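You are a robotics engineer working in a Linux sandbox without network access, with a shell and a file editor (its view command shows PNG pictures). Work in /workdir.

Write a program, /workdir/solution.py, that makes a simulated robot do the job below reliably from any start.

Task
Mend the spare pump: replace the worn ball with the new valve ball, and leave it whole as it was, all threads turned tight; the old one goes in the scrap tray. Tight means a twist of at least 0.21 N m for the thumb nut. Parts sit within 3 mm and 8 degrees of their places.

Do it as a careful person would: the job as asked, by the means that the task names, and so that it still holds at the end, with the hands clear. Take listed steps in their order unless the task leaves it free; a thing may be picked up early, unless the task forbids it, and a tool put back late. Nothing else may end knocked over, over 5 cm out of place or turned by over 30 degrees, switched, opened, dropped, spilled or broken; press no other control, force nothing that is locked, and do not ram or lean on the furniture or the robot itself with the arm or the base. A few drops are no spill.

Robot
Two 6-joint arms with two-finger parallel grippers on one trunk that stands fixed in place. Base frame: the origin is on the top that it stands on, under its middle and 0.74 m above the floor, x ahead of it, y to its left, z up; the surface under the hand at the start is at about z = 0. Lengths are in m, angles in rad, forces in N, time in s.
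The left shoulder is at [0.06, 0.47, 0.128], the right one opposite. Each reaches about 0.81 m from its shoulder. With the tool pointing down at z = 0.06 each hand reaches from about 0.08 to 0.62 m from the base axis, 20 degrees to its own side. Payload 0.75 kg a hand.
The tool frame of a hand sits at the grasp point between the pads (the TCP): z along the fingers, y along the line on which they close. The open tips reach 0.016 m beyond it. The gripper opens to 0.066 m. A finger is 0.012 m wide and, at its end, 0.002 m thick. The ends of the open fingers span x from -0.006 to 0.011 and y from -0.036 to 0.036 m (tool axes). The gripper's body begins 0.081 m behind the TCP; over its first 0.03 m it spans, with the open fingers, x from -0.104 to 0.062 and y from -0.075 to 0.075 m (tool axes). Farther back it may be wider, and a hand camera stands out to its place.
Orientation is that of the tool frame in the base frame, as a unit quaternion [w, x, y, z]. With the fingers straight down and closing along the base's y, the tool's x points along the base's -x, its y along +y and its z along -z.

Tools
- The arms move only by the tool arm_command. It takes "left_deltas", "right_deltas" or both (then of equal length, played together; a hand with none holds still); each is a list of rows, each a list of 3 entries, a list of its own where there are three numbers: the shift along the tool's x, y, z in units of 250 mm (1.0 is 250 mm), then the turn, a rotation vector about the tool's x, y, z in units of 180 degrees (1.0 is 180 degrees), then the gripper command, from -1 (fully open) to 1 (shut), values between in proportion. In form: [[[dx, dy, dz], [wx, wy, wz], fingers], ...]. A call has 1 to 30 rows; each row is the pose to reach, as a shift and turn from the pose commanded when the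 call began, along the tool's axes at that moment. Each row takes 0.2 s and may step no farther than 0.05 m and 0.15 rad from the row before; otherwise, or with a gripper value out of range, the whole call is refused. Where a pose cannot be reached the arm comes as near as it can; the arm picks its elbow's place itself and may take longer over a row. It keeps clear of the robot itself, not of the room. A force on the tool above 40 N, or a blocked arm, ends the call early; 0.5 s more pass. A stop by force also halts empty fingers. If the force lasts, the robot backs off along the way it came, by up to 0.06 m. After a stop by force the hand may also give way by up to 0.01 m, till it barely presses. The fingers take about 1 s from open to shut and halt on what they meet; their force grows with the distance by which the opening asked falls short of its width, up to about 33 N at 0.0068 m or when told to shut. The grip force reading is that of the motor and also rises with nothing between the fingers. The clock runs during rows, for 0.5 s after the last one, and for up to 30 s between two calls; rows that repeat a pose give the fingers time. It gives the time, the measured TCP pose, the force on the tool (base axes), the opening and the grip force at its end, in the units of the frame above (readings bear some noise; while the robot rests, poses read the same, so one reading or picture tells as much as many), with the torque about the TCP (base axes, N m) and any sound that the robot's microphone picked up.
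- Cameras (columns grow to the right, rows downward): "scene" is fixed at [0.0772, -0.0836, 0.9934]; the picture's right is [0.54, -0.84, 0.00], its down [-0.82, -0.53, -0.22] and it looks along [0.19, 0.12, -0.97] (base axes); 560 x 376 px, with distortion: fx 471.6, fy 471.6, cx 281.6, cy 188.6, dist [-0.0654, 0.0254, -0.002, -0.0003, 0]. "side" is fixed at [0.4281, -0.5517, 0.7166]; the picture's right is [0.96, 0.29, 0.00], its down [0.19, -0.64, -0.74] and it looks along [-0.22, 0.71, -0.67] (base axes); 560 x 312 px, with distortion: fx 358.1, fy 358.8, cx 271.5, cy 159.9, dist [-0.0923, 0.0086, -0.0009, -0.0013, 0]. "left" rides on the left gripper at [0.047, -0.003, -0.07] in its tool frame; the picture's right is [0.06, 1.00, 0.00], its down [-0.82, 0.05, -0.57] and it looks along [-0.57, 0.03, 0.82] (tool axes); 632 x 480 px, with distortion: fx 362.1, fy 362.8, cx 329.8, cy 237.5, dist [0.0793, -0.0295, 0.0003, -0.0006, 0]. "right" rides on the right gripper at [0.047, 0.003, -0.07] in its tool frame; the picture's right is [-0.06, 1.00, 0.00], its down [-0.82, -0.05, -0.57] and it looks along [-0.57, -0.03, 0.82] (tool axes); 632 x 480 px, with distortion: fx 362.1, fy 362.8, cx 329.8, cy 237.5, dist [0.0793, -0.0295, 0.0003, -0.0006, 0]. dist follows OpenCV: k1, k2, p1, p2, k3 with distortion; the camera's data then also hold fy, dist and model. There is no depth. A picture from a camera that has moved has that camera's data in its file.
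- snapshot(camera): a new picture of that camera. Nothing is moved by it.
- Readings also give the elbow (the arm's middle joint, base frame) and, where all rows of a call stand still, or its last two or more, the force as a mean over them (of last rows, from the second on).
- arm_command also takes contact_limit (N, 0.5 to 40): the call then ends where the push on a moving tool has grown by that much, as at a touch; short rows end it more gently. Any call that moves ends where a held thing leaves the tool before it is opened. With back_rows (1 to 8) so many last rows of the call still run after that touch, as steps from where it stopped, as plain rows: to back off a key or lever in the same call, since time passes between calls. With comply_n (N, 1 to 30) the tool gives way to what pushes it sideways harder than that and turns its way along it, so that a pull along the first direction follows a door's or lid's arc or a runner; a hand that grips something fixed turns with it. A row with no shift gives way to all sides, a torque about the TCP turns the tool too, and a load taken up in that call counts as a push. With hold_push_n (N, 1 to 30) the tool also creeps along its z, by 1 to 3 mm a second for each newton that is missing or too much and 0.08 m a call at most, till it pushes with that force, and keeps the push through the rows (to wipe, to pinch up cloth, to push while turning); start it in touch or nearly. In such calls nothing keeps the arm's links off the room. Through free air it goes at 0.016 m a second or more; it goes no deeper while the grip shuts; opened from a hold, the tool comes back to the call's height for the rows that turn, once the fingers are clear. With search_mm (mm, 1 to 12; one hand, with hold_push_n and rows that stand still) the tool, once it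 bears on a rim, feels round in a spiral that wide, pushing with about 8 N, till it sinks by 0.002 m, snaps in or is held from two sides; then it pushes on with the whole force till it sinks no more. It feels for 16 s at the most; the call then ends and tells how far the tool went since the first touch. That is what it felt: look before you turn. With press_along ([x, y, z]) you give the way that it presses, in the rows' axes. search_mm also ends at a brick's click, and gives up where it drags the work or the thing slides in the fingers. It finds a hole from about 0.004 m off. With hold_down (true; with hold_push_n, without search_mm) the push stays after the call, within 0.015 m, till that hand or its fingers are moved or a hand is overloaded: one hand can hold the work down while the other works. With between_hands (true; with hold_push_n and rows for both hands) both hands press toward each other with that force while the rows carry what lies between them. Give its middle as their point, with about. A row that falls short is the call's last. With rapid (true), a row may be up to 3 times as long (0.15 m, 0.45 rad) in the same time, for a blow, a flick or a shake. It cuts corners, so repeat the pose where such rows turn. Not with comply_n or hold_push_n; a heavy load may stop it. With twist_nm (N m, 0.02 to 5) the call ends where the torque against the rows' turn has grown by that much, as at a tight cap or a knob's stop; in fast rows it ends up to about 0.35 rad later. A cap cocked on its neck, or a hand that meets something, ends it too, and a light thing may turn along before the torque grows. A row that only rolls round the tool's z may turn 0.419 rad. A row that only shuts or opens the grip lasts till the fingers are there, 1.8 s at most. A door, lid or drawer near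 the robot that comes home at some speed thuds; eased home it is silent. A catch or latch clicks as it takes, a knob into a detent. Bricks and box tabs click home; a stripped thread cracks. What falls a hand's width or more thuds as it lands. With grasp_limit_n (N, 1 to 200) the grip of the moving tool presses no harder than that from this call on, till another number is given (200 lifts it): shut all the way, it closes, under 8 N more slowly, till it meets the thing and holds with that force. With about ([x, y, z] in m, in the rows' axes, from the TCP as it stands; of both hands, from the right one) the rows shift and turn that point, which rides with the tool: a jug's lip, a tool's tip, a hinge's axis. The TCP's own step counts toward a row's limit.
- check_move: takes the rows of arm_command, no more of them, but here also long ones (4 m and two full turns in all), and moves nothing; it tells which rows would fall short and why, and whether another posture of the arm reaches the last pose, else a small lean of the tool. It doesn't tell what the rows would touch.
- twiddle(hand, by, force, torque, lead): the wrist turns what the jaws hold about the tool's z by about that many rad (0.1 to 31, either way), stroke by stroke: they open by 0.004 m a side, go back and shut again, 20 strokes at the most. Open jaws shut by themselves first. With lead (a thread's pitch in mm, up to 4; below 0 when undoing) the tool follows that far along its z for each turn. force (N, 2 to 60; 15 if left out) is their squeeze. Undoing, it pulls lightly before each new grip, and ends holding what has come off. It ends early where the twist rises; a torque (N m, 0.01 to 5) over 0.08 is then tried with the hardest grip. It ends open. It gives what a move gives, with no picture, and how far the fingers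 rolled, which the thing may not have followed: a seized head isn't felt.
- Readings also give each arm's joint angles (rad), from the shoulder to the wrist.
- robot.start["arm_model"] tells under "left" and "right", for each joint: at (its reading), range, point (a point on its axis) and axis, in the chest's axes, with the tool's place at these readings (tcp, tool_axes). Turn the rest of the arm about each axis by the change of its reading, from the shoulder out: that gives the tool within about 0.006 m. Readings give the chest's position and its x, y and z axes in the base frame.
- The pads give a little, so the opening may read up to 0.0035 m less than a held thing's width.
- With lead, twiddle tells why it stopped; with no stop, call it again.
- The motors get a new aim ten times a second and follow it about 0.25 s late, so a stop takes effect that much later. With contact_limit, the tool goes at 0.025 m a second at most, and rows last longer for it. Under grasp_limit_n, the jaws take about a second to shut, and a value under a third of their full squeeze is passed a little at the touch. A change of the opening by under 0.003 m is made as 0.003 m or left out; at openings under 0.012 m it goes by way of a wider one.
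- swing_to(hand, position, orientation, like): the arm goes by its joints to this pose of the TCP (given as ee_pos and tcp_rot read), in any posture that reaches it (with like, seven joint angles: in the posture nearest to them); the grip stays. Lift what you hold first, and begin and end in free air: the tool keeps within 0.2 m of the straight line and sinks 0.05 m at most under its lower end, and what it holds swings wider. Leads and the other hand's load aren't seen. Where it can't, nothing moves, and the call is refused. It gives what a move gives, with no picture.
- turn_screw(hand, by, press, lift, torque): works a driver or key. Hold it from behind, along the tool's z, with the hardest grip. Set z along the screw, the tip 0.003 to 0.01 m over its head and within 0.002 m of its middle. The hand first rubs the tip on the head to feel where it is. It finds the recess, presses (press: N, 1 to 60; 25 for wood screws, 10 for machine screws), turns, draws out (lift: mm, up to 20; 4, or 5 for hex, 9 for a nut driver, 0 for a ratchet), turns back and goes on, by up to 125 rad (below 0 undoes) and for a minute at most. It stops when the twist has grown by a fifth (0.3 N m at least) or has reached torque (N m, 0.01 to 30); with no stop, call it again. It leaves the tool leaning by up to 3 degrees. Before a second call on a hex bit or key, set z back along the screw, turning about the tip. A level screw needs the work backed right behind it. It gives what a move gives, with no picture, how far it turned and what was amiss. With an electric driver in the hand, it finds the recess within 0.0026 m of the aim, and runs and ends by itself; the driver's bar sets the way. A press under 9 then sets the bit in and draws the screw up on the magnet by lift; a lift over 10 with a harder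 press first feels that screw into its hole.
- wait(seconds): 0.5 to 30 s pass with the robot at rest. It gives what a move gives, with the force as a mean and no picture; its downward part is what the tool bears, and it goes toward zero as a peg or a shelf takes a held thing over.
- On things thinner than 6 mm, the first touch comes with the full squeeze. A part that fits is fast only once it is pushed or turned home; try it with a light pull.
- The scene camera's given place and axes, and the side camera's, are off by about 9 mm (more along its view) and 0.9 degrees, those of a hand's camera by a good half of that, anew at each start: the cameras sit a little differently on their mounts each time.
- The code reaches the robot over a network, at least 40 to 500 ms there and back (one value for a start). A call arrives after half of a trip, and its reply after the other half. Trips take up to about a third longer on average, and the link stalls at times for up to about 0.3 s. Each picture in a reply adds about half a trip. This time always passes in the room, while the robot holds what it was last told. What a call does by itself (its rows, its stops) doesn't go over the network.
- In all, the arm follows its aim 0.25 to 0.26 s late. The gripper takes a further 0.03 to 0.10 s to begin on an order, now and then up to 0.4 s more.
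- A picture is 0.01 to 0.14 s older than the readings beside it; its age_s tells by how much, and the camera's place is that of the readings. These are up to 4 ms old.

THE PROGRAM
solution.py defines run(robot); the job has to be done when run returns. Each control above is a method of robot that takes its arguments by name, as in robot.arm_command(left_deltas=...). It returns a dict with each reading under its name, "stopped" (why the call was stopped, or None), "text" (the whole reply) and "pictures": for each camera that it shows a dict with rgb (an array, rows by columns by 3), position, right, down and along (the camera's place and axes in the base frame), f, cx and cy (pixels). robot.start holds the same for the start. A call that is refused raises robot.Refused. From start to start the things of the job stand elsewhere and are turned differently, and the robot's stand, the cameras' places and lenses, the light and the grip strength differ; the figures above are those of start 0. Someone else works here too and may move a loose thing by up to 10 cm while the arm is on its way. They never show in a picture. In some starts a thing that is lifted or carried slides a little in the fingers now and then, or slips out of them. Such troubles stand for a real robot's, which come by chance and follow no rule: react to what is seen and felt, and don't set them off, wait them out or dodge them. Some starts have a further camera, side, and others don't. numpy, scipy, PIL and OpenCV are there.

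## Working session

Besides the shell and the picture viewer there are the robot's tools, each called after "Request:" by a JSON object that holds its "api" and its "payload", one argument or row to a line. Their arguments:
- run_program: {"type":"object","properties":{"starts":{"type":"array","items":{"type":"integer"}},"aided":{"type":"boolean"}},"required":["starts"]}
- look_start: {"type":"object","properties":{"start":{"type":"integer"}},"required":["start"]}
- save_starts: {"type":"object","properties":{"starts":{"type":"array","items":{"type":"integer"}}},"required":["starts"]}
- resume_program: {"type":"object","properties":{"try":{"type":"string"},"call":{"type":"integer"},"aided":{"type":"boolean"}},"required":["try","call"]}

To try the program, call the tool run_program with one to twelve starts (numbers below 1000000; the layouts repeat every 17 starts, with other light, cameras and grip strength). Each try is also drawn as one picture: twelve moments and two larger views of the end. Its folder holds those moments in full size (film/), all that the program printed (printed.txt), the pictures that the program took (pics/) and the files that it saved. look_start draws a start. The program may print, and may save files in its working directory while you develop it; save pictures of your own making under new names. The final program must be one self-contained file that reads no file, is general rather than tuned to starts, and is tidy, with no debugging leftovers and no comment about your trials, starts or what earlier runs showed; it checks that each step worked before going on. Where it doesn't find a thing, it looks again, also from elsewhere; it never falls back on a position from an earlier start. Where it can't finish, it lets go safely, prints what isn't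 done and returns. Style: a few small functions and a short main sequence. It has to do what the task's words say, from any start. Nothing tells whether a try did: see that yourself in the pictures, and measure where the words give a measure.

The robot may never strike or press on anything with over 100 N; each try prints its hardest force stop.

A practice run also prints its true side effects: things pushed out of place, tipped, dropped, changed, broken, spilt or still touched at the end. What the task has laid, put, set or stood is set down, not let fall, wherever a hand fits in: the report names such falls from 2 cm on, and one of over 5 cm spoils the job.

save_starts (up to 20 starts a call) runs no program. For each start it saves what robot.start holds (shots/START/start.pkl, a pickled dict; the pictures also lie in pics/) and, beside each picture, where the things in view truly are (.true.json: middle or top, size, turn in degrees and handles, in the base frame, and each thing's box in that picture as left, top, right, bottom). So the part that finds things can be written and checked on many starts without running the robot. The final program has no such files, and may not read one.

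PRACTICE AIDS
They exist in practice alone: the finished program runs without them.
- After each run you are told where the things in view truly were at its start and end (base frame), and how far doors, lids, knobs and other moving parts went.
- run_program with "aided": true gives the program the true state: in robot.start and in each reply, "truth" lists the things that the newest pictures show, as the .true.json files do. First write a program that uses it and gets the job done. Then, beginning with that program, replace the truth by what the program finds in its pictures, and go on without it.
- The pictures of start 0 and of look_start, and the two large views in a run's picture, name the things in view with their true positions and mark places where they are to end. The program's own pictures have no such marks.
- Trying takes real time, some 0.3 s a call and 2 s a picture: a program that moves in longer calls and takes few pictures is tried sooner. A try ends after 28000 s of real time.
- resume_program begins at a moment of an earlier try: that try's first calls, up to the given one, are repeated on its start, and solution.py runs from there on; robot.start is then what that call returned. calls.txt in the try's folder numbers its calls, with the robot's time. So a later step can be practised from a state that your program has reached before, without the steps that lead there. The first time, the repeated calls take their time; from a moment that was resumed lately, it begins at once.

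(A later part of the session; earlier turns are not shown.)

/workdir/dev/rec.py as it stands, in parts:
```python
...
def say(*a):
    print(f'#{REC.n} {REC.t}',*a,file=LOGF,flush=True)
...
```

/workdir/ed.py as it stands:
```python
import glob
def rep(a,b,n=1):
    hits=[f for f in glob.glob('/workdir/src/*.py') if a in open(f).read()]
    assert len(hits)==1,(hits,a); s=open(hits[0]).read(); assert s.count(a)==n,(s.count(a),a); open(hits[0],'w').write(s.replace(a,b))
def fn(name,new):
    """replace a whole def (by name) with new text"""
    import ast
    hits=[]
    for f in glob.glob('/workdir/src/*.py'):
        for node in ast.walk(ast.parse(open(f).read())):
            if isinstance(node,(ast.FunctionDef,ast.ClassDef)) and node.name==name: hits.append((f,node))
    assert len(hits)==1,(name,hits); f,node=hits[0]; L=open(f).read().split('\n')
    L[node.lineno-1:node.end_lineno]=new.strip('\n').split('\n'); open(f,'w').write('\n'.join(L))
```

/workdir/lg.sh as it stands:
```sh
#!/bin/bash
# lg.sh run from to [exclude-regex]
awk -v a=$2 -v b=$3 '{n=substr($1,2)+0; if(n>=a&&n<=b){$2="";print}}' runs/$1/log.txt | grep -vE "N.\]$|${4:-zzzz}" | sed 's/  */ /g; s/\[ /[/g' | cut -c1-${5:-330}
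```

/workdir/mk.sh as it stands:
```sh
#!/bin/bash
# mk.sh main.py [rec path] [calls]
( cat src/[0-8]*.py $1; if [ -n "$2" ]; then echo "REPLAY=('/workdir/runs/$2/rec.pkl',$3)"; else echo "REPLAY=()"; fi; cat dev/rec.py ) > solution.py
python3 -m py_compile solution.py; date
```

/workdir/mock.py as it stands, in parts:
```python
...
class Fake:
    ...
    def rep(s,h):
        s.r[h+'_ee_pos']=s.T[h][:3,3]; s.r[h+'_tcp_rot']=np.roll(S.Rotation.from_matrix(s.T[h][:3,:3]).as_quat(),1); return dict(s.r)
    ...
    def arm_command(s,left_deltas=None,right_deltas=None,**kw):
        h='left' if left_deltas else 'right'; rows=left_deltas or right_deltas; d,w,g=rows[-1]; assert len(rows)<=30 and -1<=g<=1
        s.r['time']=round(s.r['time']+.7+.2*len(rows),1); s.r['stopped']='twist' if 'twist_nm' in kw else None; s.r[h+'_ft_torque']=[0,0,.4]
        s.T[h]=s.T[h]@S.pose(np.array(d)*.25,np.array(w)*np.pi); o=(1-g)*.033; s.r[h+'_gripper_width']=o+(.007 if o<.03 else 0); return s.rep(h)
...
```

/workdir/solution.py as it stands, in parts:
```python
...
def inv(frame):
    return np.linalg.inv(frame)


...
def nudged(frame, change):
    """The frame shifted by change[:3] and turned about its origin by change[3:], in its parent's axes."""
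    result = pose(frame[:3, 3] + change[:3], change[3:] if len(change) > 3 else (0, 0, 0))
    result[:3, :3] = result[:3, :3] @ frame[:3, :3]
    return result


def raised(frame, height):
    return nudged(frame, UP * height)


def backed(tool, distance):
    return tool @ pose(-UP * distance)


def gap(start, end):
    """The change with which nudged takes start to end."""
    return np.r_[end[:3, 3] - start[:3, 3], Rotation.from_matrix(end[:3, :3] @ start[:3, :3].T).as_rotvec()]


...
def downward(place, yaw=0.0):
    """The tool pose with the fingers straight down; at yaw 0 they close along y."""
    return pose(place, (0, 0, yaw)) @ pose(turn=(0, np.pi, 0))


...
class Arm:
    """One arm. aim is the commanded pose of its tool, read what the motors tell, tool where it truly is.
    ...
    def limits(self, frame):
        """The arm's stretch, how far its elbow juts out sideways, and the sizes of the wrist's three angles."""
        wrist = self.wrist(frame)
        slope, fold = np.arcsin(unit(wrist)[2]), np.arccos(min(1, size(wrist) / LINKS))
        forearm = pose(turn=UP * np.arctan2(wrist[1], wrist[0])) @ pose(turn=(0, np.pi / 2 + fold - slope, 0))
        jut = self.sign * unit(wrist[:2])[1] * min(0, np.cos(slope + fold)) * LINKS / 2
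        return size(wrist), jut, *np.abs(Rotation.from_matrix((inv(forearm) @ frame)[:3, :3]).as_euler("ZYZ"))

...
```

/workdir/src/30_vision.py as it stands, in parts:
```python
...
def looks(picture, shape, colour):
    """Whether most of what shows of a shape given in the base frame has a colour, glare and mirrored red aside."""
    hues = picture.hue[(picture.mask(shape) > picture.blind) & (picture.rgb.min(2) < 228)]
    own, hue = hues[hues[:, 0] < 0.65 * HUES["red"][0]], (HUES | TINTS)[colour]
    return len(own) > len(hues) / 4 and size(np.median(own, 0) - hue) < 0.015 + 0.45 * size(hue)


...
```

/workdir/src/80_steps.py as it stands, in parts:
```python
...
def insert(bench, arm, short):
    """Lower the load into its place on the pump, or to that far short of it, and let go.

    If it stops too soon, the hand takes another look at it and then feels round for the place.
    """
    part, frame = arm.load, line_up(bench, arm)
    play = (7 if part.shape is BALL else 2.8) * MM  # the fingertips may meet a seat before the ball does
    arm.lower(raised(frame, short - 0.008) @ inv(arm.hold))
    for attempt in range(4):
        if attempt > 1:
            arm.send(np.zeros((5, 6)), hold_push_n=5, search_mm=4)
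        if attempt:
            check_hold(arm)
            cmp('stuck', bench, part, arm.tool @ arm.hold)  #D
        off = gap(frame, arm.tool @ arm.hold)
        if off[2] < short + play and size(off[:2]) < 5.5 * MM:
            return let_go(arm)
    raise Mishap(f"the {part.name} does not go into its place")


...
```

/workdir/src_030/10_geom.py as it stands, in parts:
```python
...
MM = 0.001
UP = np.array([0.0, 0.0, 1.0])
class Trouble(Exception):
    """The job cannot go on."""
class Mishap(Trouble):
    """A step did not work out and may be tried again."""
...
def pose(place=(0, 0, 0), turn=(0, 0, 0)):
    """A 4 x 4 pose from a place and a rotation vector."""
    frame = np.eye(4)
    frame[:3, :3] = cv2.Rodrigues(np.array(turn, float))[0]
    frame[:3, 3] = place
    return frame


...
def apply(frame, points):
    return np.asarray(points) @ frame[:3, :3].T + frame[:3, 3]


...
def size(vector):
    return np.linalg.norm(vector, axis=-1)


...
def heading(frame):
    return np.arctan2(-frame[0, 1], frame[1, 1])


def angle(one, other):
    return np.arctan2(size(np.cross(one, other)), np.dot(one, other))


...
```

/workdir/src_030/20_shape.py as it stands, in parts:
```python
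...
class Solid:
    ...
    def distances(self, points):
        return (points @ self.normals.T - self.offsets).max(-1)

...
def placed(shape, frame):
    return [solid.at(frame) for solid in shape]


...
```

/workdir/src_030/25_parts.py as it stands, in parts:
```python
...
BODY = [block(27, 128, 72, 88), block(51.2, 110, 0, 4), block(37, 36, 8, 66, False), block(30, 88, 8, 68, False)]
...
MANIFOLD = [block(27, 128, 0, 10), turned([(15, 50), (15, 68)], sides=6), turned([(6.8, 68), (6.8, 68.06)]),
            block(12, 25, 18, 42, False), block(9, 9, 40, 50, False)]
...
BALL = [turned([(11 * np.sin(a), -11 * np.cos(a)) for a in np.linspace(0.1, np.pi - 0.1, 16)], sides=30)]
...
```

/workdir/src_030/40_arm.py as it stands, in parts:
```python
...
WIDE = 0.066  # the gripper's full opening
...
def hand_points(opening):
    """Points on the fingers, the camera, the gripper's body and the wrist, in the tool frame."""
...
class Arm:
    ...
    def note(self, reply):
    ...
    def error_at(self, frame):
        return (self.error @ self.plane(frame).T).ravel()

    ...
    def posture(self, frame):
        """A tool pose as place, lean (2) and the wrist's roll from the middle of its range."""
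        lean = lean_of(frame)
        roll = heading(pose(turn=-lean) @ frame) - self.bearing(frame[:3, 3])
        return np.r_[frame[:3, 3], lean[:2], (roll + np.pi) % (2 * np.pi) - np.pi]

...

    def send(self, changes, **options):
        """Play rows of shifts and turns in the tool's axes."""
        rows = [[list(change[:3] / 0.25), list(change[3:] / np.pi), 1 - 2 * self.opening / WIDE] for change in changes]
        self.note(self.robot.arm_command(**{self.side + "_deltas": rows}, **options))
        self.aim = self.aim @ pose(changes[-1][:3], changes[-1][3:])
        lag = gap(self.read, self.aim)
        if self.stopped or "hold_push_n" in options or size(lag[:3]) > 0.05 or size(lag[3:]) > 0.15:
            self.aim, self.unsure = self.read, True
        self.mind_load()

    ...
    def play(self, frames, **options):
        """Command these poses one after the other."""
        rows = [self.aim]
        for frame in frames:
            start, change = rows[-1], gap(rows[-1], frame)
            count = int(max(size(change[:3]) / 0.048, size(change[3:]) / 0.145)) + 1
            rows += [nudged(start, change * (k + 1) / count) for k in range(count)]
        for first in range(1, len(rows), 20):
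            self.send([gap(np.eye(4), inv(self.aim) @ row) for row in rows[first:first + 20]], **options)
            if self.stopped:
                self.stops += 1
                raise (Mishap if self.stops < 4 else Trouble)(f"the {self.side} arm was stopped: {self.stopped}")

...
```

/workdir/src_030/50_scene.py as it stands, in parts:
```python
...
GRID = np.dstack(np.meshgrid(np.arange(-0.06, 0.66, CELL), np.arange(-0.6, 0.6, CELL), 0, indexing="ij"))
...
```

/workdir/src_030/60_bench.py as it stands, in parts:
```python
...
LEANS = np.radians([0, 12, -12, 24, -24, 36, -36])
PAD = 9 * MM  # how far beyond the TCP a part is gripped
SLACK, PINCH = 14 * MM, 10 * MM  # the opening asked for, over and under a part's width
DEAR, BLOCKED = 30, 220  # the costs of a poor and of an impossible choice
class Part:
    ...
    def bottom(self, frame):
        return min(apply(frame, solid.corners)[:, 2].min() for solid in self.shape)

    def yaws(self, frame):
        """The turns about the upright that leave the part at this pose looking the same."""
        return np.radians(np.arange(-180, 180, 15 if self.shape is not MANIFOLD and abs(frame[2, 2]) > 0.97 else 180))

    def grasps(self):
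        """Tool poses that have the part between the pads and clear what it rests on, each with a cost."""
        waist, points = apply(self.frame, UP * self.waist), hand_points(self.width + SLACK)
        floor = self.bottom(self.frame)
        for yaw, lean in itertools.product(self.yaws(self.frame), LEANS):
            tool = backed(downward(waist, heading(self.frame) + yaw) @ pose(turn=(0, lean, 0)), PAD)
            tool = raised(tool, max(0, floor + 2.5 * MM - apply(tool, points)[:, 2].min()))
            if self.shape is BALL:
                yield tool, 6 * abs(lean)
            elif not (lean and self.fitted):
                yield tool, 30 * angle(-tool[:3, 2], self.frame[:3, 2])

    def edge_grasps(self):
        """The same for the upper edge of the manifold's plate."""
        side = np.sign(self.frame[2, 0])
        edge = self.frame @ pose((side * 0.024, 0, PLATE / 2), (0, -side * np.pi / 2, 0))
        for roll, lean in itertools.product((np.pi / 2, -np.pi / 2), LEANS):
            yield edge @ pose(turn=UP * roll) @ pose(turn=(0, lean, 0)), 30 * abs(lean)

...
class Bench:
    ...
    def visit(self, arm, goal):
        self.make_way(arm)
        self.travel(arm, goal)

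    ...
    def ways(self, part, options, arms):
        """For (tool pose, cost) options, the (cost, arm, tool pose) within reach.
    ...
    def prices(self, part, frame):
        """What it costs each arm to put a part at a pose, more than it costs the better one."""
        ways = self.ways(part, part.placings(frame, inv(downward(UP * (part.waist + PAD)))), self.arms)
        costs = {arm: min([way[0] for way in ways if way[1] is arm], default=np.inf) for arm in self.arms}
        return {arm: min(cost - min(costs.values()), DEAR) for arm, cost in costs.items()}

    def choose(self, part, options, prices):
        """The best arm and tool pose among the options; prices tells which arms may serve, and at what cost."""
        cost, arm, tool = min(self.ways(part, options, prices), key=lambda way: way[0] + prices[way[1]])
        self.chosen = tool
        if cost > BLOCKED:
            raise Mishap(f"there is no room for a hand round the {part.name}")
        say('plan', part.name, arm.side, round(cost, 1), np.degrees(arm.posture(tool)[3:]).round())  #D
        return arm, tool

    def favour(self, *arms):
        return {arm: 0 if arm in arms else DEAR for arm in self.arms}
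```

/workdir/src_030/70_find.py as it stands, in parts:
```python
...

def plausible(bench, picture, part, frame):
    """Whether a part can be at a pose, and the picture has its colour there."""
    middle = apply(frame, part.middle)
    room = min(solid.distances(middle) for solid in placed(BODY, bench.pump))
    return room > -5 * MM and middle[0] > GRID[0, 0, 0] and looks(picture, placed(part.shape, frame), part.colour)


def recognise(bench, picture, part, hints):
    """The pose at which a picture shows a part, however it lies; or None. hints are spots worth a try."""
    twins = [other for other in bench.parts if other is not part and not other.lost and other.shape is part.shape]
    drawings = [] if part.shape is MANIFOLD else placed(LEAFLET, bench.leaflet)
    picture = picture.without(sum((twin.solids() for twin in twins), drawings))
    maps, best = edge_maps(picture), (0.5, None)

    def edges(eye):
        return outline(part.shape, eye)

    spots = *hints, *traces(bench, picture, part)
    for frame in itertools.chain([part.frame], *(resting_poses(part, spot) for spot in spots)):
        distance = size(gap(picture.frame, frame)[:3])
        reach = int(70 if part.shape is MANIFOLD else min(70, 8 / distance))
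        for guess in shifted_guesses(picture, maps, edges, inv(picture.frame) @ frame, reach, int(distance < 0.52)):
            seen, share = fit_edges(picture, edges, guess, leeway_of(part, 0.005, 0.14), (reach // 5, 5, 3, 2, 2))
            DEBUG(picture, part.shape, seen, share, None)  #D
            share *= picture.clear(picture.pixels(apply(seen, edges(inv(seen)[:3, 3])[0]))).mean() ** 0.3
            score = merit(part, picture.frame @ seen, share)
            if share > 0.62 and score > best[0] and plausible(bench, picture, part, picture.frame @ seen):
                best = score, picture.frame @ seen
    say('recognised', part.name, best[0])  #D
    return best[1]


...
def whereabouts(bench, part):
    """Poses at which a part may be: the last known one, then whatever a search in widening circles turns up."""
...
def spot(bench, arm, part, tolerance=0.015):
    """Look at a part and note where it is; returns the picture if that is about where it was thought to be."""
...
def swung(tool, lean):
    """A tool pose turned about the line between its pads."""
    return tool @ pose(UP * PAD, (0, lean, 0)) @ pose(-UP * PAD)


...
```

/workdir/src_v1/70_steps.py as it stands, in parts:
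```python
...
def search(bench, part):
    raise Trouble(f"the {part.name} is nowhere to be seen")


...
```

```bash
cd /workdir && ./lg.sh 031_start241 355 377 ' fit |flip|settle|free|lift| err ' 130 | sed 's/\[-\?0\.[0-9]* .*0\.0[0-9]*\]//' | tail -19; echo; ./lg.sh 031_start241 398 408 ' fit ' 130; echo;  ./lg.sh 031_start239 415 431 ' fit |flip|settle|free|lift| err ' 130 | sed 's/\[-\?0\.[0-9]* .*0\.0[0-9]*\]//'; echo; ./lg.sh 030_start225 369 383 ' fit |flip|settle|free|lift| err ' 130 | sed 's/\[-\?0\.[0-9]* .*0\.0[0-9]*\]//'
```

```text
#360 lower -0.3,0.3,-38.7 0.0,0.0,-0.1 r z185.3 lag 2,1,-24 f 4,8,-1 tq 0.03 w 29.3
#361 lower -0.5,-0.2,-35.6 0.0,0.0,-0.1 r z182.2 lag 3,1,-24 f 4,7,-0 tq -0.02 w 29.3
#362 lower -0.5,-0.3,-35.5 -0.2,0.2,-0.1 r z182.1 lag 3,1,-21 f 3,5,1 tq -0.01 w 29.3
#363 lower 0.6,0.7,-32.1 0.0,0.0,-0.2 r z178.7 lag 2,1,-21 f 3,6,0 tq 0.01 w 29.3
#364 lower 0.6,0.4,-29.8 -0.1,0.0,-0.2 r z176.4 lag 2,0,-21 f 4,6,0 tq 0.02 w 29.3
#365 lower 0.6,0.3,-29.5 -0.1,0.0,0.2 r z176.1 lag 1,0,-18 f 4,5,-1 tq 0.01 w 29.3
#366 lower 0.1,-0.0,-26.8 -0.2,0.2,0.2 r z173.4 lag 1,-0,-18 f 2,5,-0 tq 0.02 w 29.3
#367 lower 0.3,-0.4,-24.6 -0.2,0.2,0.2 r z171.2 lag 1,0,-17 f 2,4,-1 tq 0.03 w 29.3
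#368 lower 0.1,-0.4,-23.1 -0.3,0.2,0.2 r z169.7 lag 1,0,-15 f 2,4,0 tq -0.01 w 29.3
#369 lower 0.5,0.0,-19.0 -0.2,0.0,0.2 r z165.6 lag 0,0,-17 f 2,5,-0 tq -0.01 w 29.3
#370 lower 0.5,-0.2,-18.7 -0.3,0.0,-0.0 r z165.3 lag 0,-0,-14 f 2,4,-1 tq 0.03 w 29.3
#371 lower 0.7,-0.1,-15.9 -0.3,0.0,-0.0 r z162.5 lag -1,-0,-14 f 2,3,-1 tq -0.02 w 29.3
#372 lower 0.6,-0.1,-13.7 -0.3,0.0,-0.2 r z160.3 lag -1,-0,-13 f 1,5,1 tq 0.01 w 29.3
#373 lower 0.2,-0.4,-12.2 -0.4,0.2,-0.2 r z158.8 lag -1,-0,-11 f 1,1,1 tq 0.0 w 29.3
#374 lower 0.6,0.4,-12.3 -0.2,0.0,-0.4 r z158.9 lag -2,-1,-8 f -2,-2,-0 tq 0.05 w 29.3
#375 lower -0.0,0.0,-12.2 -0.3,0.2,-0.0 r z158.8 lag -1,-1,-5 f 1,1,-1 tq 0.01 w 29.3
#376 lower -0.7,-0.4,-11.8 -0.4,0.3,-0.0 r z158.4 lag -1,-1,-3 f -1,-2,7 tq 0.04 w 29.3
#377 hold 0.0,0.1,0.0 -0.1,0.1,-0.0 
#377 stuck manifold [0.6 0.5 91.8] tilt [-0.2 -0.5] yaw 0.0

#398 lower 0.6,-0.4,-49.4 -0.1,-0.1,0.2 r z192.9 lag -0,3,-21 f 2,7,-1 tq -0.02 w 29.3
#399 lower 0.0,-0.3,-44.0 0.0,0.0,-0.0 r z187.5 lag -0,3,-24 f 4,6,-0 tq -0.02 w 29.3
#400 lower -0.2,-0.2,-43.1 -0.3,0.3,-0.1 r z186.6 lag -0,3,-21 f 2,7,3 tq -0.03 w 29.3
#401 lower 0.0,-0.1,-43.1 -0.5,0.4,-0.2 r z186.6 lag -1,3,-18 f 3,8,4 tq -0.04 w 29.3
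#402 lower 0.0,-0.1,-43.1 -0.6,0.4,-0.2 r z186.6 lag -1,2,-15 f 1,3,1 tq -0.01 w 29.3
#403 lower 0.0,0.2,-43.2 -0.6,0.3,-0.0 r z186.7 lag -1,2,-12 f 1,2,2 tq -0.02 w 29.3
#404 lower 0.2,0.3,-43.0 -0.7,0.2,-0.0 r z186.5 lag -1,1,-10 f 0,2,3 tq -0.04 w 29.3
#405 lower 0.2,0.3,-43.0 -0.7,0.2,-0.0 r z186.5 lag -1,1,-7 f -1,-1,2 tq -0.02 w 29.3
#406 lower 0.2,0.4,-42.9 -0.7,0.2,-0.0 r z186.4 lag -2,-0,-4 f -4,-3,-0 tq 0.03 w 29.3
#407 lower -0.5,-0.0,-42.7 -0.7,0.3,-0.0 r z186.2 lag -1,-0,-1 f -0,0,4 tq -0.04 w 29.5
#408 lower -0.8,-0.1,-41.7 -0.5,0.4,-0.1 r z185.2 lag -1,-0,1 f -2,-2,6 tq -0.02 w 29.5

#415 lower -0.8,0.9,-46.8 -0.1,-0.0,0.1 r z192.8 lag 2,3,-21 f 2,4,-1 tq -0.02 w 29.0
#416 lower -0.5,1.2,-45.0 -0.1,-0.1,0.1 r z191.0 lag 2,2,-20 f 3,6,-0 tq 0.01 w 29.0
#417 lower -0.8,0.7,-42.5 -0.1,-0.0,0.1 r z188.5 lag 3,2,-20 f 2,6,1 tq -0.01 w 29.0
#418 lower -0.4,-0.4,-41.4 -0.4,0.0,0.1 r z187.4 lag 3,2,-18 f 3,6,3 tq 0.03 w 29.0
#419 lower -0.4,-0.7,-41.0 -0.6,0.4,0.0 r z187.0 lag 3,2,-15 f 4,6,4 tq 0.03 w 29.0
#420 lower -0.3,-0.7,-40.3 -1.0,0.6,0.0 r z186.3 lag 2,2,-13 f 2,4,4 tq -0.08 w 29.0
#421 lower -0.0,-0.1,-40.4 -0.9,0.5,0.0 r z186.4 lag 2,1,-10 f 1,3,3 tq -0.08 w 29.0
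#422 lower 0.1,0.3,-40.4 -0.7,0.5,0.0 r z186.4 lag 2,1,-7 f 0,0,1 tq -0.08 w 29.0
#423 lower 0.4,0.4,-40.5 -0.7,0.4,0.1 r z186.5 lag 1,0,-4 f -0,-1,2 tq -0.01 w 29.0
#424 lower 0.3,0.4,-40.2 -0.4,0.2,0.1 r z186.2 lag 1,-0,-1 f -2,-4,3 tq -0.04 w 29.0
#425 lower 0.4,0.2,-38.8 -0.3,0.1,0.0 r z184.8 lag 1,-0,0 f -2,-5,5 tq -0.02 w 29.4
#426 lower 0.1,-0.4,-38.3 -0.3,0.2,-0.1 r z184.3 lag 0,-0,3 f -1,-1,7 tq 0.02 w 29.4
#427 hold -0.2,1.8,-0.5 -1.8,-0.2,0.1 
#427 stuck manifold [0.1 2.2 118.8] tilt [-0.4 -2.1] yaw -0.0
#428 arm_command ['the right tool went since the first touch: [-0.001, -0.0053, -0.009]', 'stopped in row 5 (right hand): it sank 
#429 hold -1.3,6.2,-2.3 -6.5,-1.4,-0.0 
#429 stuck manifold [-0.2 3. 112.1] tilt [-1.1 -8.4] yaw -0.2
#430 arm_command ['the right tool went since the first touch: [0.0007, 0.0083, -0.0289]', 'stopped in row 5 (right hand): it sank 
#431 stuck manifold [5.4 12.1 83.3] tilt [-5.4 -9.2] yaw -1.2
#431 MISHAP the manifold does not go into its place

#369 lower 0.6,-0.5,-35.4 -0.0,-0.1,0.1 l z179.4 lag -0,-0,-7 f 1,-2,0 tq 0.0 w 29.3
#370 lower 0.0,-0.0,-31.0 0.1,0.1,-0.1 l z175.0 lag -0,-0,-9 f 1,-2,-1 tq 0.01 w 29.3
#371 lower -0.0,0.1,-28.9 0.1,-0.1,-0.1 l z172.9 lag -0,-0,-8 f 0,-2,-1 tq -0.01 w 29.3
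#372 lower -0.1,-0.0,-26.7 0.1,-0.1,-0.1 l z170.7 lag -0,-0,-7 f 0,-1,0 tq 0.0 w 29.3
#373 lower -0.1,-0.0,-23.1 0.1,-0.1,-0.1 l z167.1 lag 0,-0,-8 f -1,-1,-1 tq 0.03 w 29.3
#374 lower -0.1,0.0,-19.9 -0.0,-0.1,-0.1 l z163.9 lag 0,-0,-8 f 1,-2,-0 tq 0.0 w 29.3
#375 lower -0.2,-0.4,-15.5 -0.0,-0.1,-0.1 l z159.5 lag 0,0,-9 f 1,-2,-1 tq -0.02 w 29.3
#376 lower -0.1,-0.2,-11.9 -0.0,-0.1,-0.0 l z155.9 lag 0,0,-10 f 1,-2,4 tq 0.11 w 29.3
#377 lower -0.4,-0.4,-11.1 -0.1,0.2,0.1 l z155.1 lag 1,1,-8 f 1,-2,9 tq 0.11 w 29.3
#378 hold 0.1,-0.4,-0.1 0.4,0.1,-0.1 
#378 stuck manifold [0.3 -0. 91.2] tilt [-0. 0.4] yaw -0.0
#379 arm_command ['the left tool went since the first touch: [0.004, 0.0011, 0.0004]']
#380 hold 3.4,0.3,-1.4 -0.4,3.5,-1.6 
#380 stuck manifold [-0. 0.7 93.1] tilt [4. 0.5] yaw 0.3
#381 arm_command ['the left tool went since the first touch: [-0.0046, -0.0009, -0.0024]']
#382 hold -1.6,-0.8,-0.7 0.8,-1.8,0.6 
#382 stuck manifold [-0. 0.4 91.5] tilt [0. 0.3] yaw 1.0
#383 hold -0.0,0.0,0.0 -0.0,-0.0,-0.0 
#383 stuck manifold [-0. 0.4 91.5] tilt [0. 0.3] yaw 1.0
#383 MISHAP the manifold does not go into its place
```

```bash
cd /workdir && cp -r src src_031 && cat > dev/probe.py <<'P'


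def run(robot):
    import re
    arm = Arm(robot, "left" if robot.start["left_gripper_width"] > 0.035 else "right")
    def ok(goal):
        frames = [raised(goal, 0.25 - goal[2, 3]) if False else downward(arm.shoulder * (1, 1, 0) + (0.3, 0, 0.2)), backed(goal, 0.03), goal]
        ch = [gap(np.eye(4), inv(arm.read) @ f) for f in frames]
        rows = [[list(c[:3] / 0.25), list(c[3:] / np.pi), -0.24] for c in ch]
        return robot.check_move(**{arm.side + "_deltas": rows})["text"]
    out = open("probe.txt", "w")
    print(arm.side, arm.read[:3, 3], arm.home[:3, 3], file=out)
    for bearing in (0, 25, 50, 75):
        b = -arm.sign * np.radians(bearing)
        for lean, roll in ((0, 0), (0, 1.57), (0, 2.6), (0.5, 0), (0.5, 1.57), (0.5, 2.6)):
            for r in (0.12, 0.14, 0.16, 0.18, 0.2, 0.22, 0.24):
                g = downward(arm.shoulder * (1, 1, 0) + (r * np.cos(b), r * np.sin(b), 0.02), b + roll)
                g = nudged(g, np.r_[0, 0, 0, -np.sin(b) * lean, np.cos(b) * lean, 0])
                print(bearing, lean, roll, r, round(arm.limits(g)[0], 3), repr(ok(g)), file=out)
P
cat src/[0-8]*.py dev/probe.py | grep -v '#D$' > solution.py; python3 -m py_compile solution.py
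```

```text
(no output)
```

Request:
{"api": "resume_program", "payload": {
  "try": "031_start241",
  "call": 377
}}

```text
start 241: the program ran to its end; ended at 745 s after 168 calls; force stops 0; side effects: pump manifold is still touched; picture: runs/032_start241/film.png
truly, at the start (base frame, m): valve ball middle [0.195, -0.158, 0.011], turned -2.0 degrees; manifold middle [0.285, -0.04, 0.122], turned -90.0 degrees; thumb nut middle [0.285, 0.07, 0.11], turned -90.0 degrees; thumb nut middle [0.285, -0.15, 0.11], turned -90.0 degrees; pump scrap top [0.32, 0.238, 0.004], turned -71.0 degrees; ball rest middle [0.365, -0.29, 0.006], turned -90.0 degrees; scrap tray middle [0.32, 0.238, 0.015], turned -71.0 degrees; leaflet middle [0.603, -0.008, 0.133], turned -86.0 degrees
truly, at the end (base frame, m): valve ball middle [0.285, -0.084, 0.108], turned 88.0 degrees; manifold middle [0.286, -0.039, 0.122], turned -90.0 degrees; thumb nut middle [0.183, 0.204, 0.012], turned -96.0 degrees; thumb nut middle [0.255, -0.274, 0.012], turned -154.0 degrees; worn ball middle [0.325, 0.237, 0.015], turned 141.0 degrees; pump scrap top [0.321, 0.238, 0.004], turned -71.0 degrees; ball rest middle [0.365, -0.29, 0.006], turned -90.0 degrees; scrap tray middle [0.321, 0.238, 0.015], turned -71.0 degrees; leaflet middle [0.603, -0.008, 0.133], turned -86.0 degrees; sealed lacquer tin middle [0.655, 0.49, 0.039], turned -45.0 degrees
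```

Request:
{"api": "resume_program", "payload": {
  "try": "030_start225",
  "call": 378
}}

```text
start 225: the program ran to its end; ended at 459 s after 168 calls; force stops 0; side effects: pump manifold is still touched; picture: runs/033_start225/film.png
truly, at the start (base frame, m): valve ball middle [0.393, 0.041, 0.011], turned 95.0 degrees; manifold middle [0.235, 0.01, 0.122], turned -90.0 degrees; thumb nut middle [0.235, 0.12, 0.11], turned -90.0 degrees; thumb nut middle [0.235, -0.1, 0.11], turned -90.0 degrees; pump scrap top [0.293, 0.223, 0.004], turned -62.0 degrees; scrap tray middle [0.293, 0.223, 0.015], turned -62.0 degrees; ball rest middle [0.315, -0.24, 0.006], turned -90.0 degrees; leaflet middle [0.536, 0.063, 0.133], turned -90.0 degrees
truly, at the end (base frame, m): valve ball middle [0.235, -0.035, 0.108], turned 109.0 degrees; manifold middle [0.236, 0.009, 0.122], turned -90.0 degrees; thumb nut middle [0.309, 0.388, 0.012], turned -73.0 degrees; thumb nut middle [0.202, -0.234, 0.012], turned -163.0 degrees; worn ball middle [0.291, 0.226, 0.015], turned 15.0 degrees; pump scrap top [0.294, 0.223, 0.004], turned -62.0 degrees; scrap tray middle [0.294, 0.223, 0.015], turned -62.0 degrees; ball rest middle [0.315, -0.24, 0.006], turned -90.0 degrees; leaflet middle [0.536, 0.063, 0.133], turned -90.0 degrees; sealed spares carton middle [0.595, -0.355, 0.015], turned -94.0 degrees; painted swatch middle [0.615, -0.51, 0.009], turned -120.0 degrees
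```

```bash
cd /workdir && for r in 032_start241 033_start225; do head -2 runs/$r/probe.txt | cut -c1-500; sed -n 8p runs/$r/probe.txt | cut -c1-300; python3 - $r <<'P'
import sys,re,collections
D=collections.defaultdict(list)
for l in open(f'runs/{sys.argv[1]}/probe.txt').read().split('\n')[1:-1]:
    b,lean,roll,r,s,t=l.split(' ',5)
    m=re.search(r'row 3: ([^;]*); short by ([\d.]+) m and ([\d.]+)',t)
    D[b,lean,roll].append(f"{r}({s}):{'ok' if not m else ('B' if 'body' in m[1] else 'X')+m[2]}" if m else '')
for k in D: print(*k,*[x for x in D[k] if x])
P
done
```

```text
left [0.2821 0.4191 0.2684] [0.2801  0.42291 0.27   ]
0 0 0 0.12 0.151 "left hand would fall short: row 2, 3 (row 2: the arm would meet the robot's body; short by 0.009 m and 0.0 rad; no clear posture reaches the last pose from here; it does with the tool turned by [-0.367, 0.367, 0.0] rad about the base axes)"
0 0 0 0.24 0.257 'every row is in reach'
0 0 0
0 0 1.57
0 0 2.6
0 0.5 0
0 0.5 1.57 0.12(0.226):B0.024
0 0.5 2.6 0.12(0.226):B0.013
25 0 0 0.14(0.168):B0.016
25 0 1.57 0.16(0.185):B0.009
25 0 2.6 0.16(0.185):B0.011
25 0.5 0 0.12(0.226):B0.011
25 0.5 1.57
25 0.5 2.6 0.12(0.226):B0.032
50 0 0 0.14(0.168):B0.017
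50 0 1.57 0.16(0.185):B0.009
50 0 2.6
50 0.5 0 0.12(0.226):B0.005
50 0.5 1.57
50 0.5 2.6 0.12(0.226):B0.018
75 0 0
75 0 1.57
75 0 2.6
75 0.5 0
75 0.5 1.57
75 0.5 2.6
right [ 0.2809 -0.4129  0.2627] [ 0.2799  -0.42318  0.27   ]
0 0 0 0.12 0.151 "right hand would fall short: row 2, 3 (row 2: the arm would meet the robot's body; short by 0.009 m and 0.0 rad; no clear posture reaches the last pose from here; it does with the tool turned by [-0.367, 0.367, 0.0] rad about the base axes)"
0 0 0 0.24 0.257 'every row is in reach'
0 0 0
0 0 1.57 0.16(0.185):B0.016
0 0 2.6
0 0.5 0
0 0.5 1.57
0 0.5 2.6 0.12(0.226):B0.023
25 0 0
25 0 1.57 0.16(0.185):B0.031
25 0 2.6
25 0.5 0
25 0.5 1.57 0.14(0.245):B0.01
25 0.5 2.6 0.12(0.226):B0.022
50 0 0
50 0 1.57 0.16(0.185):B0.029
50 0 2.6
50 0.5 0
50 0.5 1.57 0.14(0.245):B0.006
50 0.5 2.6
75 0 0
75 0 1.57
75 0 2.6
75 0.5 0
75 0.5 1.57
75 0.5 2.6
```

```bash
cd /workdir && python3 - <<'P'
import sys,re,collections
D=collections.defaultdict(lambda:['',''])
for k,r in enumerate(('032_start241','033_start225')):
  for l in open(f'runs/{r}/probe.txt').read().split('\n')[1:-1]:
    b,lean,roll,rr,s,t=l.split(' ',5)
    D[b,lean,roll][k]+='.' if 'every row' in t else 'B' if 'body' in t else 'x'
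print('r=.12 .. .24')
for k in D: print(*k,*D[k],sep='\t')
P
grep -v -e body -e "every row" runs/032_start241/probe.txt | sed -n '2,4p' | cut -c1-250
```

```text
r=.12 .. .24
0	0	0	B......	B......
0	0	1.57	BB.....	BBB....
0	0	2.6	BB.....	BB.....
0	0.5	0	.......	.......
0	0.5	1.57	B......	B......
0	0.5	2.6	B......	B......
25	0	0	BB.....	B......
25	0	1.57	BBB....	BBB....
25	0	2.6	BBB....	BB.....
25	0.5	0	B......	.......
25	0.5	1.57	B......	BB.....
25	0.5	2.6	B......	B......
50	0	0	BB.....	B......
50	0	1.57	BBB....	BBB....
50	0	2.6	BB.....	xxxxxxx
50	0.5	0	B......	.......
50	0.5	1.57	B......	BB.....
50	0.5	2.6	B......	xxxxxxx
75	0	0	B......	B......
75	0	1.57	BB.....	BB.....
75	0	2.6	BB.....	xxxxxxx
75	0.5	0	.......	.......
75	0.5	1.57	B......	B......
75	0.5	2.6	B......	xxxxxxx
```

```bash
cd /workdir && grep -v -e body -e "every row" runs/033_start225/probe.txt | sed -n '2p;8p' | cut -c1-330; cat runs/03[23]_start2*/probe.txt | grep body | sed 's/.*rad; //; s/\[.*\]/[]/' | sort | uniq -c
```

```text
50 0 2.6 0.12 0.151 'right hand would fall short: row 2, 3 (row 2: joint 6 at its end (1 is at the shoulder); short by 0.039 m and 0.384 rad; no clear posture reaches the last pose from here)'
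50 0 2.6 0.24 0.257 'right hand would fall short: row 2, 3 (row 2: joint 6 at its end (1 is at the shoulder); short by 0.046 m and 0.454 rad; another posture of the arm reaches the last pose)'
      1 another posture of the arm reaches the last pose)"
     32 no clear posture reaches the last pose from here)"
     29 no clear posture reaches the last pose from here; it does with the tool turned by [] rad about the base axes)"
```

```bash
cd /workdir && python3 - <<'P'
from ed import *
rep('''    def send(self, changes, **options):
        """Play rows of shifts and turns in the tool's axes."""
        rows = [[list(change[:3] / 0.25), list(change[3:] / np.pi), 1 - 2 * self.opening / WIDE] for change in changes]
        self.note(self.robot.arm_command(**{self.side + "_deltas": rows}, **options))
''','''    def rows(self, changes):
        """Shifts and turns in the tool's axes, as the robot takes them."""
        fingers = 1 - 2 * self.opening / WIDE
        return {self.side + "_deltas": [[list(row[:3] / 0.25), list(row[3:] / np.pi), fingers] for row in changes]}

    def clears_base(self, goal):
        """Whether the hand gets to a tool pose, and a little farther, without meeting the arm's own base."""
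        change = gap(np.eye(4), inv(self.aim) @ backed(nudged(goal, -self.error_at(goal)), -4 * MM))
        return (size(goal[:2, 3] - self.shoulder[:2]) > 0.23
                or "no clear posture" not in self.robot.check_move(**self.rows([change]))["text"])

    def send(self, changes, **options):
        self.note(self.robot.arm_command(**self.rows(changes), **options))
''')
rep("self.stops += 1\n",'self.stops += self.stopped != "out of reach"\n')
fn('choose','''    def choose(self, part, options, prices):
        """The best arm and tool pose among the options; prices tells which arms may serve, and at what cost."""
        for cost, arm, tool in sorted(self.ways(part, options, prices), key=lambda way: way[0] + prices[way[1]])[:40]:
            if cost < BLOCKED and arm.clears_base(tool):
                say('plan', part.name, arm.side, round(cost, 1), np.degrees(arm.posture(tool)[3:]).round())  #D
                self.chosen = tool
                return arm, tool
        raise Mishap(f"there is no room for a hand round the {part.name}")
''')
fn('grasps','''    def grasps(self):
        """Tool poses that have the part between the pads and clear what it rests on, each with a cost."""
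        waist, points = apply(self.frame, UP * self.waist), hand_points(self.width + SLACK)
        floor, axis = self.bottom(self.frame), self.frame[:3, 2]
        rolls = LEANS[:5] if self.shape is not MANIFOLD and abs(axis[2]) < 0.7 else [0]
        for yaw, lean, roll in itertools.product(self.yaws(self.frame), LEANS, rolls):
            tool = downward(waist, heading(self.frame) + yaw) @ pose(turn=(0, lean, 0))
            tool = backed(nudged(tool, np.r_[0, 0, 0, roll * axis]), PAD)
            tool = raised(tool, max(0, floor + 2.5 * MM - apply(tool, points)[:, 2].min()))
            if self.shape is BALL:
                yield tool, 6 * abs(lean)
            elif not (lean and self.fitted):
                yield tool, 30 * angle(-tool[:3, 2], axis) + 15 * abs(roll)
''')
fn('hover','''def grasp_for(bench, part, prices):
    """The arm that is to take a part, and its grasp in the part's frame."""
    arm, tool = bench.choose(part, part.edge_grasps() if part.on_edge else part.grasps(), prices or bench.favour())
    if part is bench.manifold and not (part.fitted or part.on_edge):
        tool = swung(tool, arm.peep)
    return arm, inv(part.frame) @ tool


def hover(bench, part, prices=None):
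    """Find a part and bring an open hand over it; returns the arm, its grasp and a picture."""
    trouble = Trouble(f"the {part.name} is nowhere to be seen")
    for frame in whereabouts(bench, part):
        part.frame = frame
        for _ in range(3):
            try:
                arm, grasp = grasp_for(bench, part, prices)
            except Mishap as mishap:
                if not part.lost:
                    raise
                trouble = mishap
                break
            arm.opening = part.width + SLACK
            bench.visit(arm, backed(part.frame @ grasp, 0.06))
            picture = spot(bench, arm, part)
            if picture:
                return arm, grasp, picture
            if part.lost:
                break
    raise trouble
''')
fn('plausible','''def twins(bench, part):
    """The parts of the same shape whose places are known."""
    return [other for other in bench.parts if other is not part and not other.lost and other.shape is part.shape]


def plausible(bench, picture, part, frame):
    """Whether a part can be at a pose, and the picture has its colour there."""
    middle = apply(frame, part.middle)
    return (all(solid.distances(middle) > -5 * MM for solid in placed(BODY, bench.pump)) and middle[0] > GRID[0, 0, 0]
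            and all(size(middle - apply(twin.frame, twin.middle)) > 18 * MM for twin in twins(bench, part))
            and looks(picture, placed(part.shape, frame), part.colour))
''')
rep('''    twins = [other for other in bench.parts if other is not part and not other.lost and other.shape is part.shape]
    drawings''','    drawings')
rep("for twin in twins), drawings","for twin in twins(bench, part)), drawings")
rep('''    play = (7 if part.shape is BALL else 2.8) * MM  # the fingertips may meet a seat before the ball does
''','''    play = (6.5 if part.shape in (BALL, MANIFOLD) else 2.8) * MM  # from so high a part settles by itself
''')
P
./final.sh; ./mk.sh dev/m1.py;  OMP_NUM_THREADS=1 python3 mock.py 030_start220 2>&1 | tail -5; cat dev/rec.py | head -60
```

```text
unused globals []
unused methods []
unused attrs set()
1602 lines; longest functions [(20, 'recognise'), (21, 'hover'), (21, 'line_up'), (21, 'locate'), (22, 'free_place'), (29, 'fit_edges')]
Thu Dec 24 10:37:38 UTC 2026
030_start220 The pump is mended.
wall 34 cpu 34 10:38:13



import pickle, os, time, traceback, zlib
np.set_printoptions(precision=4, suppress=True, linewidth=200)
def v(x,n=1): return ','.join(f'{a:.{n}f}' for a in x)
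def g6(d): return f"{v(d[:3]*1000)} {v(np.degrees(d[3:]))}"
class Rec:
    def __init__(s, robot, replay=None, upto=0):
        s.robot=robot; s.Refused=getattr(robot,'Refused',KeyError); s.n=0; s.t=0; s.old=[]; s.upto=upto
        if replay:
            f=open(replay,'rb')
            while True:
                try: s.old.append(pickle.load(f))
                except EOFError: break
        s.start=s.old[0] if s.old else robot.start
        s.f=open('rec.pkl' if robot else os.devnull,'wb'); pickle.dump(s.start,s.f); s.truth=s.start.get('truth')
    def __getattr__(s,name):
        def call(**kw):
            s.n+=1
            if s.n<=s.upto:
                n0,kw0,r=s.old[s.n]
                assert n0==name,(s.n,n0,name)
            else:
                try: r=getattr(s.robot,name)(**kw)
                except s.Refused as e:
                    s.n-=1; print('REFUSED',name,e); raise
            pickle.dump((name,kw,r),s.f); s.f.flush()
            s.t=r.get('time',s.t)
            if 'truth' in r: s.truth=r['truth']
            if name!='snapshot':
                extra=[l for l in r['text'].split('\n') if not l.startswith(('left_','right_','chest','time','left joints','right joints','truth'))]
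                if extra and s.n>s.upto*bool(s.robot): say(name,extra)
            return r
        return call
def say(*a):
    print(f'#{REC.n} {REC.t}',*a,file=LOGF,flush=True)
_run=run
def run(robot):
    global REC,LOGF
    LOGF=open('log.txt','w') if robot else None
    REC=Rec(robot,*REPLAY); t=time.time()
    try: _run(REC)
    except Exception: say(traceback.format_exc()); print(traceback.format_exc().split("\n")[-2])
    print('wall',round(time.time()-t),'cpu',round(time.process_time()), time.strftime('%X'))

def DEBUG(picture,shape,found,share,information): say('fit',len(shape),round(float(share),2))
def st(a,tag=''): say(tag,a.side[0],f'z{a.tool[2,3]*1000:.1f}','lag',v(gap(a.aim,a.read)[:3]*1000,0),'f',v(a.force,0),'tq',a.torque[2],'w',round(a.width*1000,1))
def tr(*names): say([(t['name'],t['centre'],t['yaw'],t['tilt']) for t in REC.truth or [] if 'centre' in t and any(n in t['name'] for n in names)])
def cmp(tag,bench,part,frame):
    if frame is None: return say(tag,part.name,'NOT SEEN')
    rel=inv(bench.pump)@frame; txt=f"{(rel[:3,3]*1000).round(1)} tilt {np.degrees(rel[:2,2]).round(1)} yaw {np.degrees(heading(rel)):.1f}"
    if REC.truth:
        c=[t for t in REC.start['truth'] if t['name']=='manifold'][0]['centre']; c=np.array([c[0],c[1],0])
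        T=[(np.array(t['centre'])-c,t['tilt']) for t in REC.truth if 'centre' in t and part.name.split()[-1]==t['name'].split()[-1]]
        if T: t=min(T,key=lambda t:size(t[0]-rel[:3,3])); txt+=f" true {(t[0]*1000).round()} {t[1]}"
    say(tag,part.name,txt)
```

```bash
cd /workdir && cat dev/drop.py; echo ------; cat dev/drop2.py; ./mk.sh dev/m1.py 031_start229 68
```

```text
DROP = dict(p=0.4, rng=np.random.default_rng(), left=None, seen=set(), step=None, who=None)
_send, _persist = Arm.send, persist
def persist(bench, step, part):
    DROP['left'] = None
    if DROP['rng'].random() < DROP['p'] and (DROP['who'] is None or any(w in part.name for w in DROP['who'])):
        DROP['left'] = int(DROP['rng'].integers(4, 18) if part.fitted else DROP['rng'].integers(1, 9))
    return _persist(bench, step, part)
def send(self, changes, **options):
    if self.load and DROP['left'] is not None and not options:
        if DROP['left'] < len(changes) and (len(changes) > 1 or self.load.frame[2, 3] > self.load.place[2, 3] + 0.014):
            j = max(0, DROP['left']); DROP['left'] = None
            ch = (list(changes) + [changes[-1]] * 3)[:j + 3]
            rows = [[list(c[:3] / 0.25), list(c[3:] / np.pi), 1 - 2 * (self.opening if k < j - 1 else self.load.width + .005) / WIDE] for k, c in enumerate(ch)]
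            self.note(self.robot.arm_command(**{self.side + "_deltas": rows}))
            say('DROP', self.load.name, (self.aim @ pose(ch[j][:3]) @ self.hold)[:3, 3].round(3))
            self.aim = self.aim @ pose(ch[-1][:3], ch[-1][3:])
            return _send(self, [np.zeros(6)])
        DROP['left'] -= len(changes)
    _send(self, changes, **options)
Arm.send = send
------

DROP = dict(rng=np.random.default_rng(), left=None, n=0)
_send, _carry = Arm.send, carry
def carry(bench, arm, frame, height):
    DROP['left'] = None
    if arm.load is bench.manifold and arm.holds_straight() and DROP['n'] < 4 and arm.load.frame[2, 3] < .04:
        DROP['left'] = int(DROP['rng'].integers(5, 11)); DROP['n'] += 1
    return _carry(bench, arm, frame, height)
def send(self, changes, **options):
    if self.load and DROP['left'] is not None and not options:
        if DROP['left'] < len(changes):
            j = max(0, DROP['left']); DROP['left'] = None
            ch = (list(changes) + [changes[-1]] * 3)[:j + 3]
            rows = [[list(c[:3] / 0.25), list(c[3:] / np.pi), 1 - 2 * (self.opening if k < j - 1 else self.load.width + .005) / WIDE] for k, c in enumerate(ch)]
            self.note(self.robot.arm_command(**{self.side + "_deltas": rows}))
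            say('DROP', self.load.name, (self.aim @ pose(ch[j][:3]) @ self.hold)[:3, 3].round(3))
            self.aim = self.aim @ pose(ch[-1][:3], ch[-1][3:])
            return _send(self, [np.zeros(6)])
        DROP['left'] -= len(changes)
    _send(self, changes, **options)
Arm.send = send
def run(robot):
    bench = Bench(robot)
    try:
        for step in [(find, bench.new_ball), *((take_off, nut) for nut in bench.nuts), (take_off, bench.manifold), *((put_on, p) for p in (*bench.cages, bench.manifold))]:
            persist(bench, *step)
        print('done')
    except Trouble as t: print(t)
    clear_hands(bench)
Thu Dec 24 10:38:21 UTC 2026
```

Request:
{"api": "resume_program", "payload": {
  "try": "031_start229",
  "call": 68
}}

```text
start 229: the program ran to its end; ended at 1130 s after 747 calls; force stops 0; side effects: none; picture: runs/034_start229/film.png
truly, at the start (base frame, m): valve ball middle [0.36, 0.009, 0.011], turned -64.0 degrees; manifold middle [0.235, 0.01, 0.122], turned -90.0 degrees; thumb nut middle [0.235, 0.12, 0.11], turned -90.0 degrees; thumb nut middle [0.235, -0.1, 0.11], turned -90.0 degrees; pump scrap top [0.271, 0.222, 0.004], turned 19.0 degrees; scrap tray middle [0.271, 0.222, 0.015], turned 19.0 degrees; leaflet middle [0.541, -0.01, 0.133], turned -79.0 degrees; ball rest middle [0.315, -0.24, 0.006], turned -90.0 degrees; sealed spares carton middle [0.595, -0.355, 0.015], turned -94.0 degrees; painted swatch middle [0.615, -0.51, 0.009], turned -120.0 degrees
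truly, at the end (base frame, m): valve ball middle [0.236, -0.035, 0.108], turned -138.0 degrees; manifold middle [0.235, 0.011, 0.122], turned -90.0 degrees; thumb nut middle [0.235, 0.12, 0.11], turned 76.0 degrees; thumb nut middle [0.235, -0.1, 0.11], turned 156.0 degrees; worn ball middle [0.268, 0.215, 0.015], turned 72.0 degrees; pump scrap top [0.273, 0.222, 0.004], turned 19.0 degrees; ball rest middle [0.315, -0.24, 0.006], turned -90.0 degrees; scrap tray middle [0.273, 0.222, 0.015], turned 19.0 degrees; sealed spares carton middle [0.595, -0.355, 0.015], turned -94.0 degrees; sealed spares carton middle [0.595, 0.375, 0.015], turned -84.0 degrees; sealed lacquer tin middle [0.605, 0.54, 0.039], turned -45.0 degrees; painted swatch middle [0.615, -0.51, 0.009], turned -120.0 degrees
Mishap: the left nut slipped out of the fingers.
Mishap: the left nut is not where it was put.
Mishap: the new ball does not go into its place.
Mishap: the new ball does not go into its place.
Mishap: the right nut slipped out of the fingers.
The pump is mended.
wall 1390 cpu 105 11:04:05
```

```bash
cd /workdir && ./lg.sh 034_start229 79 150 ' fit |settle|lower|flip| err |free|recognised|lift|loose|stroke' 110 | sed 's/\[-\?0\.[0-9]* .*0\.0[0-9]*\]//' | head -42; n=$(grep -m1 "MISHAP the new ball" runs/034_start229/log.txt | awk '{print substr($1,2)}'); echo; ./lg.sh 034_start229 $((n-26)) $((n+75)) ' fit |settle|lower|flip| err |free|recognised|lift|held|arm_comm' 110 | grep -vE "hold -?0\.[0-9],-?0\.[0-9],-?0\.[0-9] " | sed 's/ tilt.*//'
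```

```text
#79 found left nut [-93.4 321.5 12.4] tilt [53.3 20.9] yaw 21.4
#80 check_move ["left hand would fall short: row 1 (row 1: the arm would meet the robot's body; short by 0.005
#81 check_move ['left hand would fall short: row 1 (row 1: joint 6 at its end (1 is at the shoulder); short by
#81 plan left nut left 34.6 [-3. 38. -102.]
#85 spot left nut [-96.6 327.8 11.4] tilt [53.8 19.8] yaw 20.3
#87 spot left nut [-96.8 327. 11.9] tilt [53.8 19.7] yaw 20.1
#94 spot left nut [-96.2 325.9 11.8] tilt [53.8 19.6] yaw 20.0
#95 grip l z21.6 lag 2,0,0 f 1,0,5 tq 0.0 w 27.0
#96 hold 0.3,-2.4,0.7 0.2,-0.0,0.3 
#96 plan left nut left 3.3 [-24. 27. 65.]
#100 hold -0.1,-0.1,0.2 0.1,0.4,0.1 
#110 open l z24.9 lag 0,1,0 f 0,-0,0 tq 0.03 w 41.0
#112 spot left nut NOT SEEN
#112 MISHAP the left nut is not where it was put
#116 found left nut [67.2 358.8 1. ] tilt [0.3 1.9] yaw -149.0
#116 plan left nut left 3.8 [-0. -0. -51.]
#118 spot left nut [68.6 356.8 3.5] tilt [-2.1 4.5] yaw 0.4
#121 spot left nut [67.7 358.6 2.7] tilt [-1.7 1.8] yaw 0.5
#128 spot left nut [67.4 357.8 2.2] tilt [-0.3 1.6] yaw 0.5
#129 grip l z27.9 lag -3,1,-2 f -3,2,0 tq 0.02 w 27.0
#130 hold -0.0,1.0,-0.1 0.3,0.3,0.0 
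#130 plan left nut left 4.0 [-0. 2. 42.]
#132 hold -0.3,-0.0,0.2 0.2,-0.7,0.0 
#141 open l z27.1 lag 0,-0,1 f 1,0,-0 tq -0.02 w 41.0
#143 spot left nut [181. 288.4 2. ] tilt [-0.4 -0.2] yaw -59.5
#145 plan right nut right 6.8 [0. -0. 10.]
#147 spot right nut [0.1 -110.4 98.6] tilt [-0.2 0.3] yaw -0.0
#149 spot right nut [0.1 -110.5 98.8] tilt [-0.2 0.7] yaw -0.0

#321 spot new ball [124.4 0.8 10.5]
#322 grip r z17.4 lag -1,0,-3 f -2,-2,7 tq 0.04 w 19.7
#323 hold -0.3,2.9,0.6 -0.0,0.0,0.0 [0.0046 0.0027 -1. 0.0006 -0.0002 0.0076]
#323 plan new ball right 10.4 [-0. 0. 6.]
#325 hold 0.4,-0.0,-4.9 0.0,0.0,0.0 [-0. 0. -1. 0.001 -0.0002 0.0026]
#341 stuck new ball [-0. -44.9 115.1]
#343 stuck new ball [-15.3 -39.1 110.7]
#345 stuck new ball [-12.9 -44.5 110.1]
#345 MISHAP the new ball does not go into its place
#348 plan new ball right 16.9 [18. -31. 141.]
#365 stuck new ball [1.4 -43.5 114.9]
#367 stuck new ball [7.3 -41.3 110.4]
#369 stuck new ball [25.7 -31.4 102.7]
#369 MISHAP the new ball does not go into its place
#372 plan new ball right 4.1 [0. -0. 111.]
#382 open r z18.5 lag 1,-3,1 f -0,-7,8 tq 0.05 w 30.0
#384 spot new ball [-131.9 -120.3 11.9]
#387 plan new ball right 4.1 [-0. 0. 112.]
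#390 spot new ball [-132.8 -120.1 10. ]
#392 spot new ball [-131.8 -120.3 10.5]
#397 spot new ball [-130.4 -120.9 13.3]
#398 grip r z18.3 lag -1,0,-2 f -0,2,2 tq 0.01 w 19.5
#399 plan new ball right 12.1 [-0. 0. -53.]
#399 DROP detour 0.004269403492142131
#415 open r z116.7 lag -2,1,-8 f 1,1,0 tq 0.02 w 32.9
#416 plan new ball right 9.7 [0. -0. -54.]
#418 spot new ball [-0.3 -45.6 108.3]
#418 plan cage right 2.7 [0. -0. 6.]
#420 spot cage [-142. -197.9 -2.2]
```

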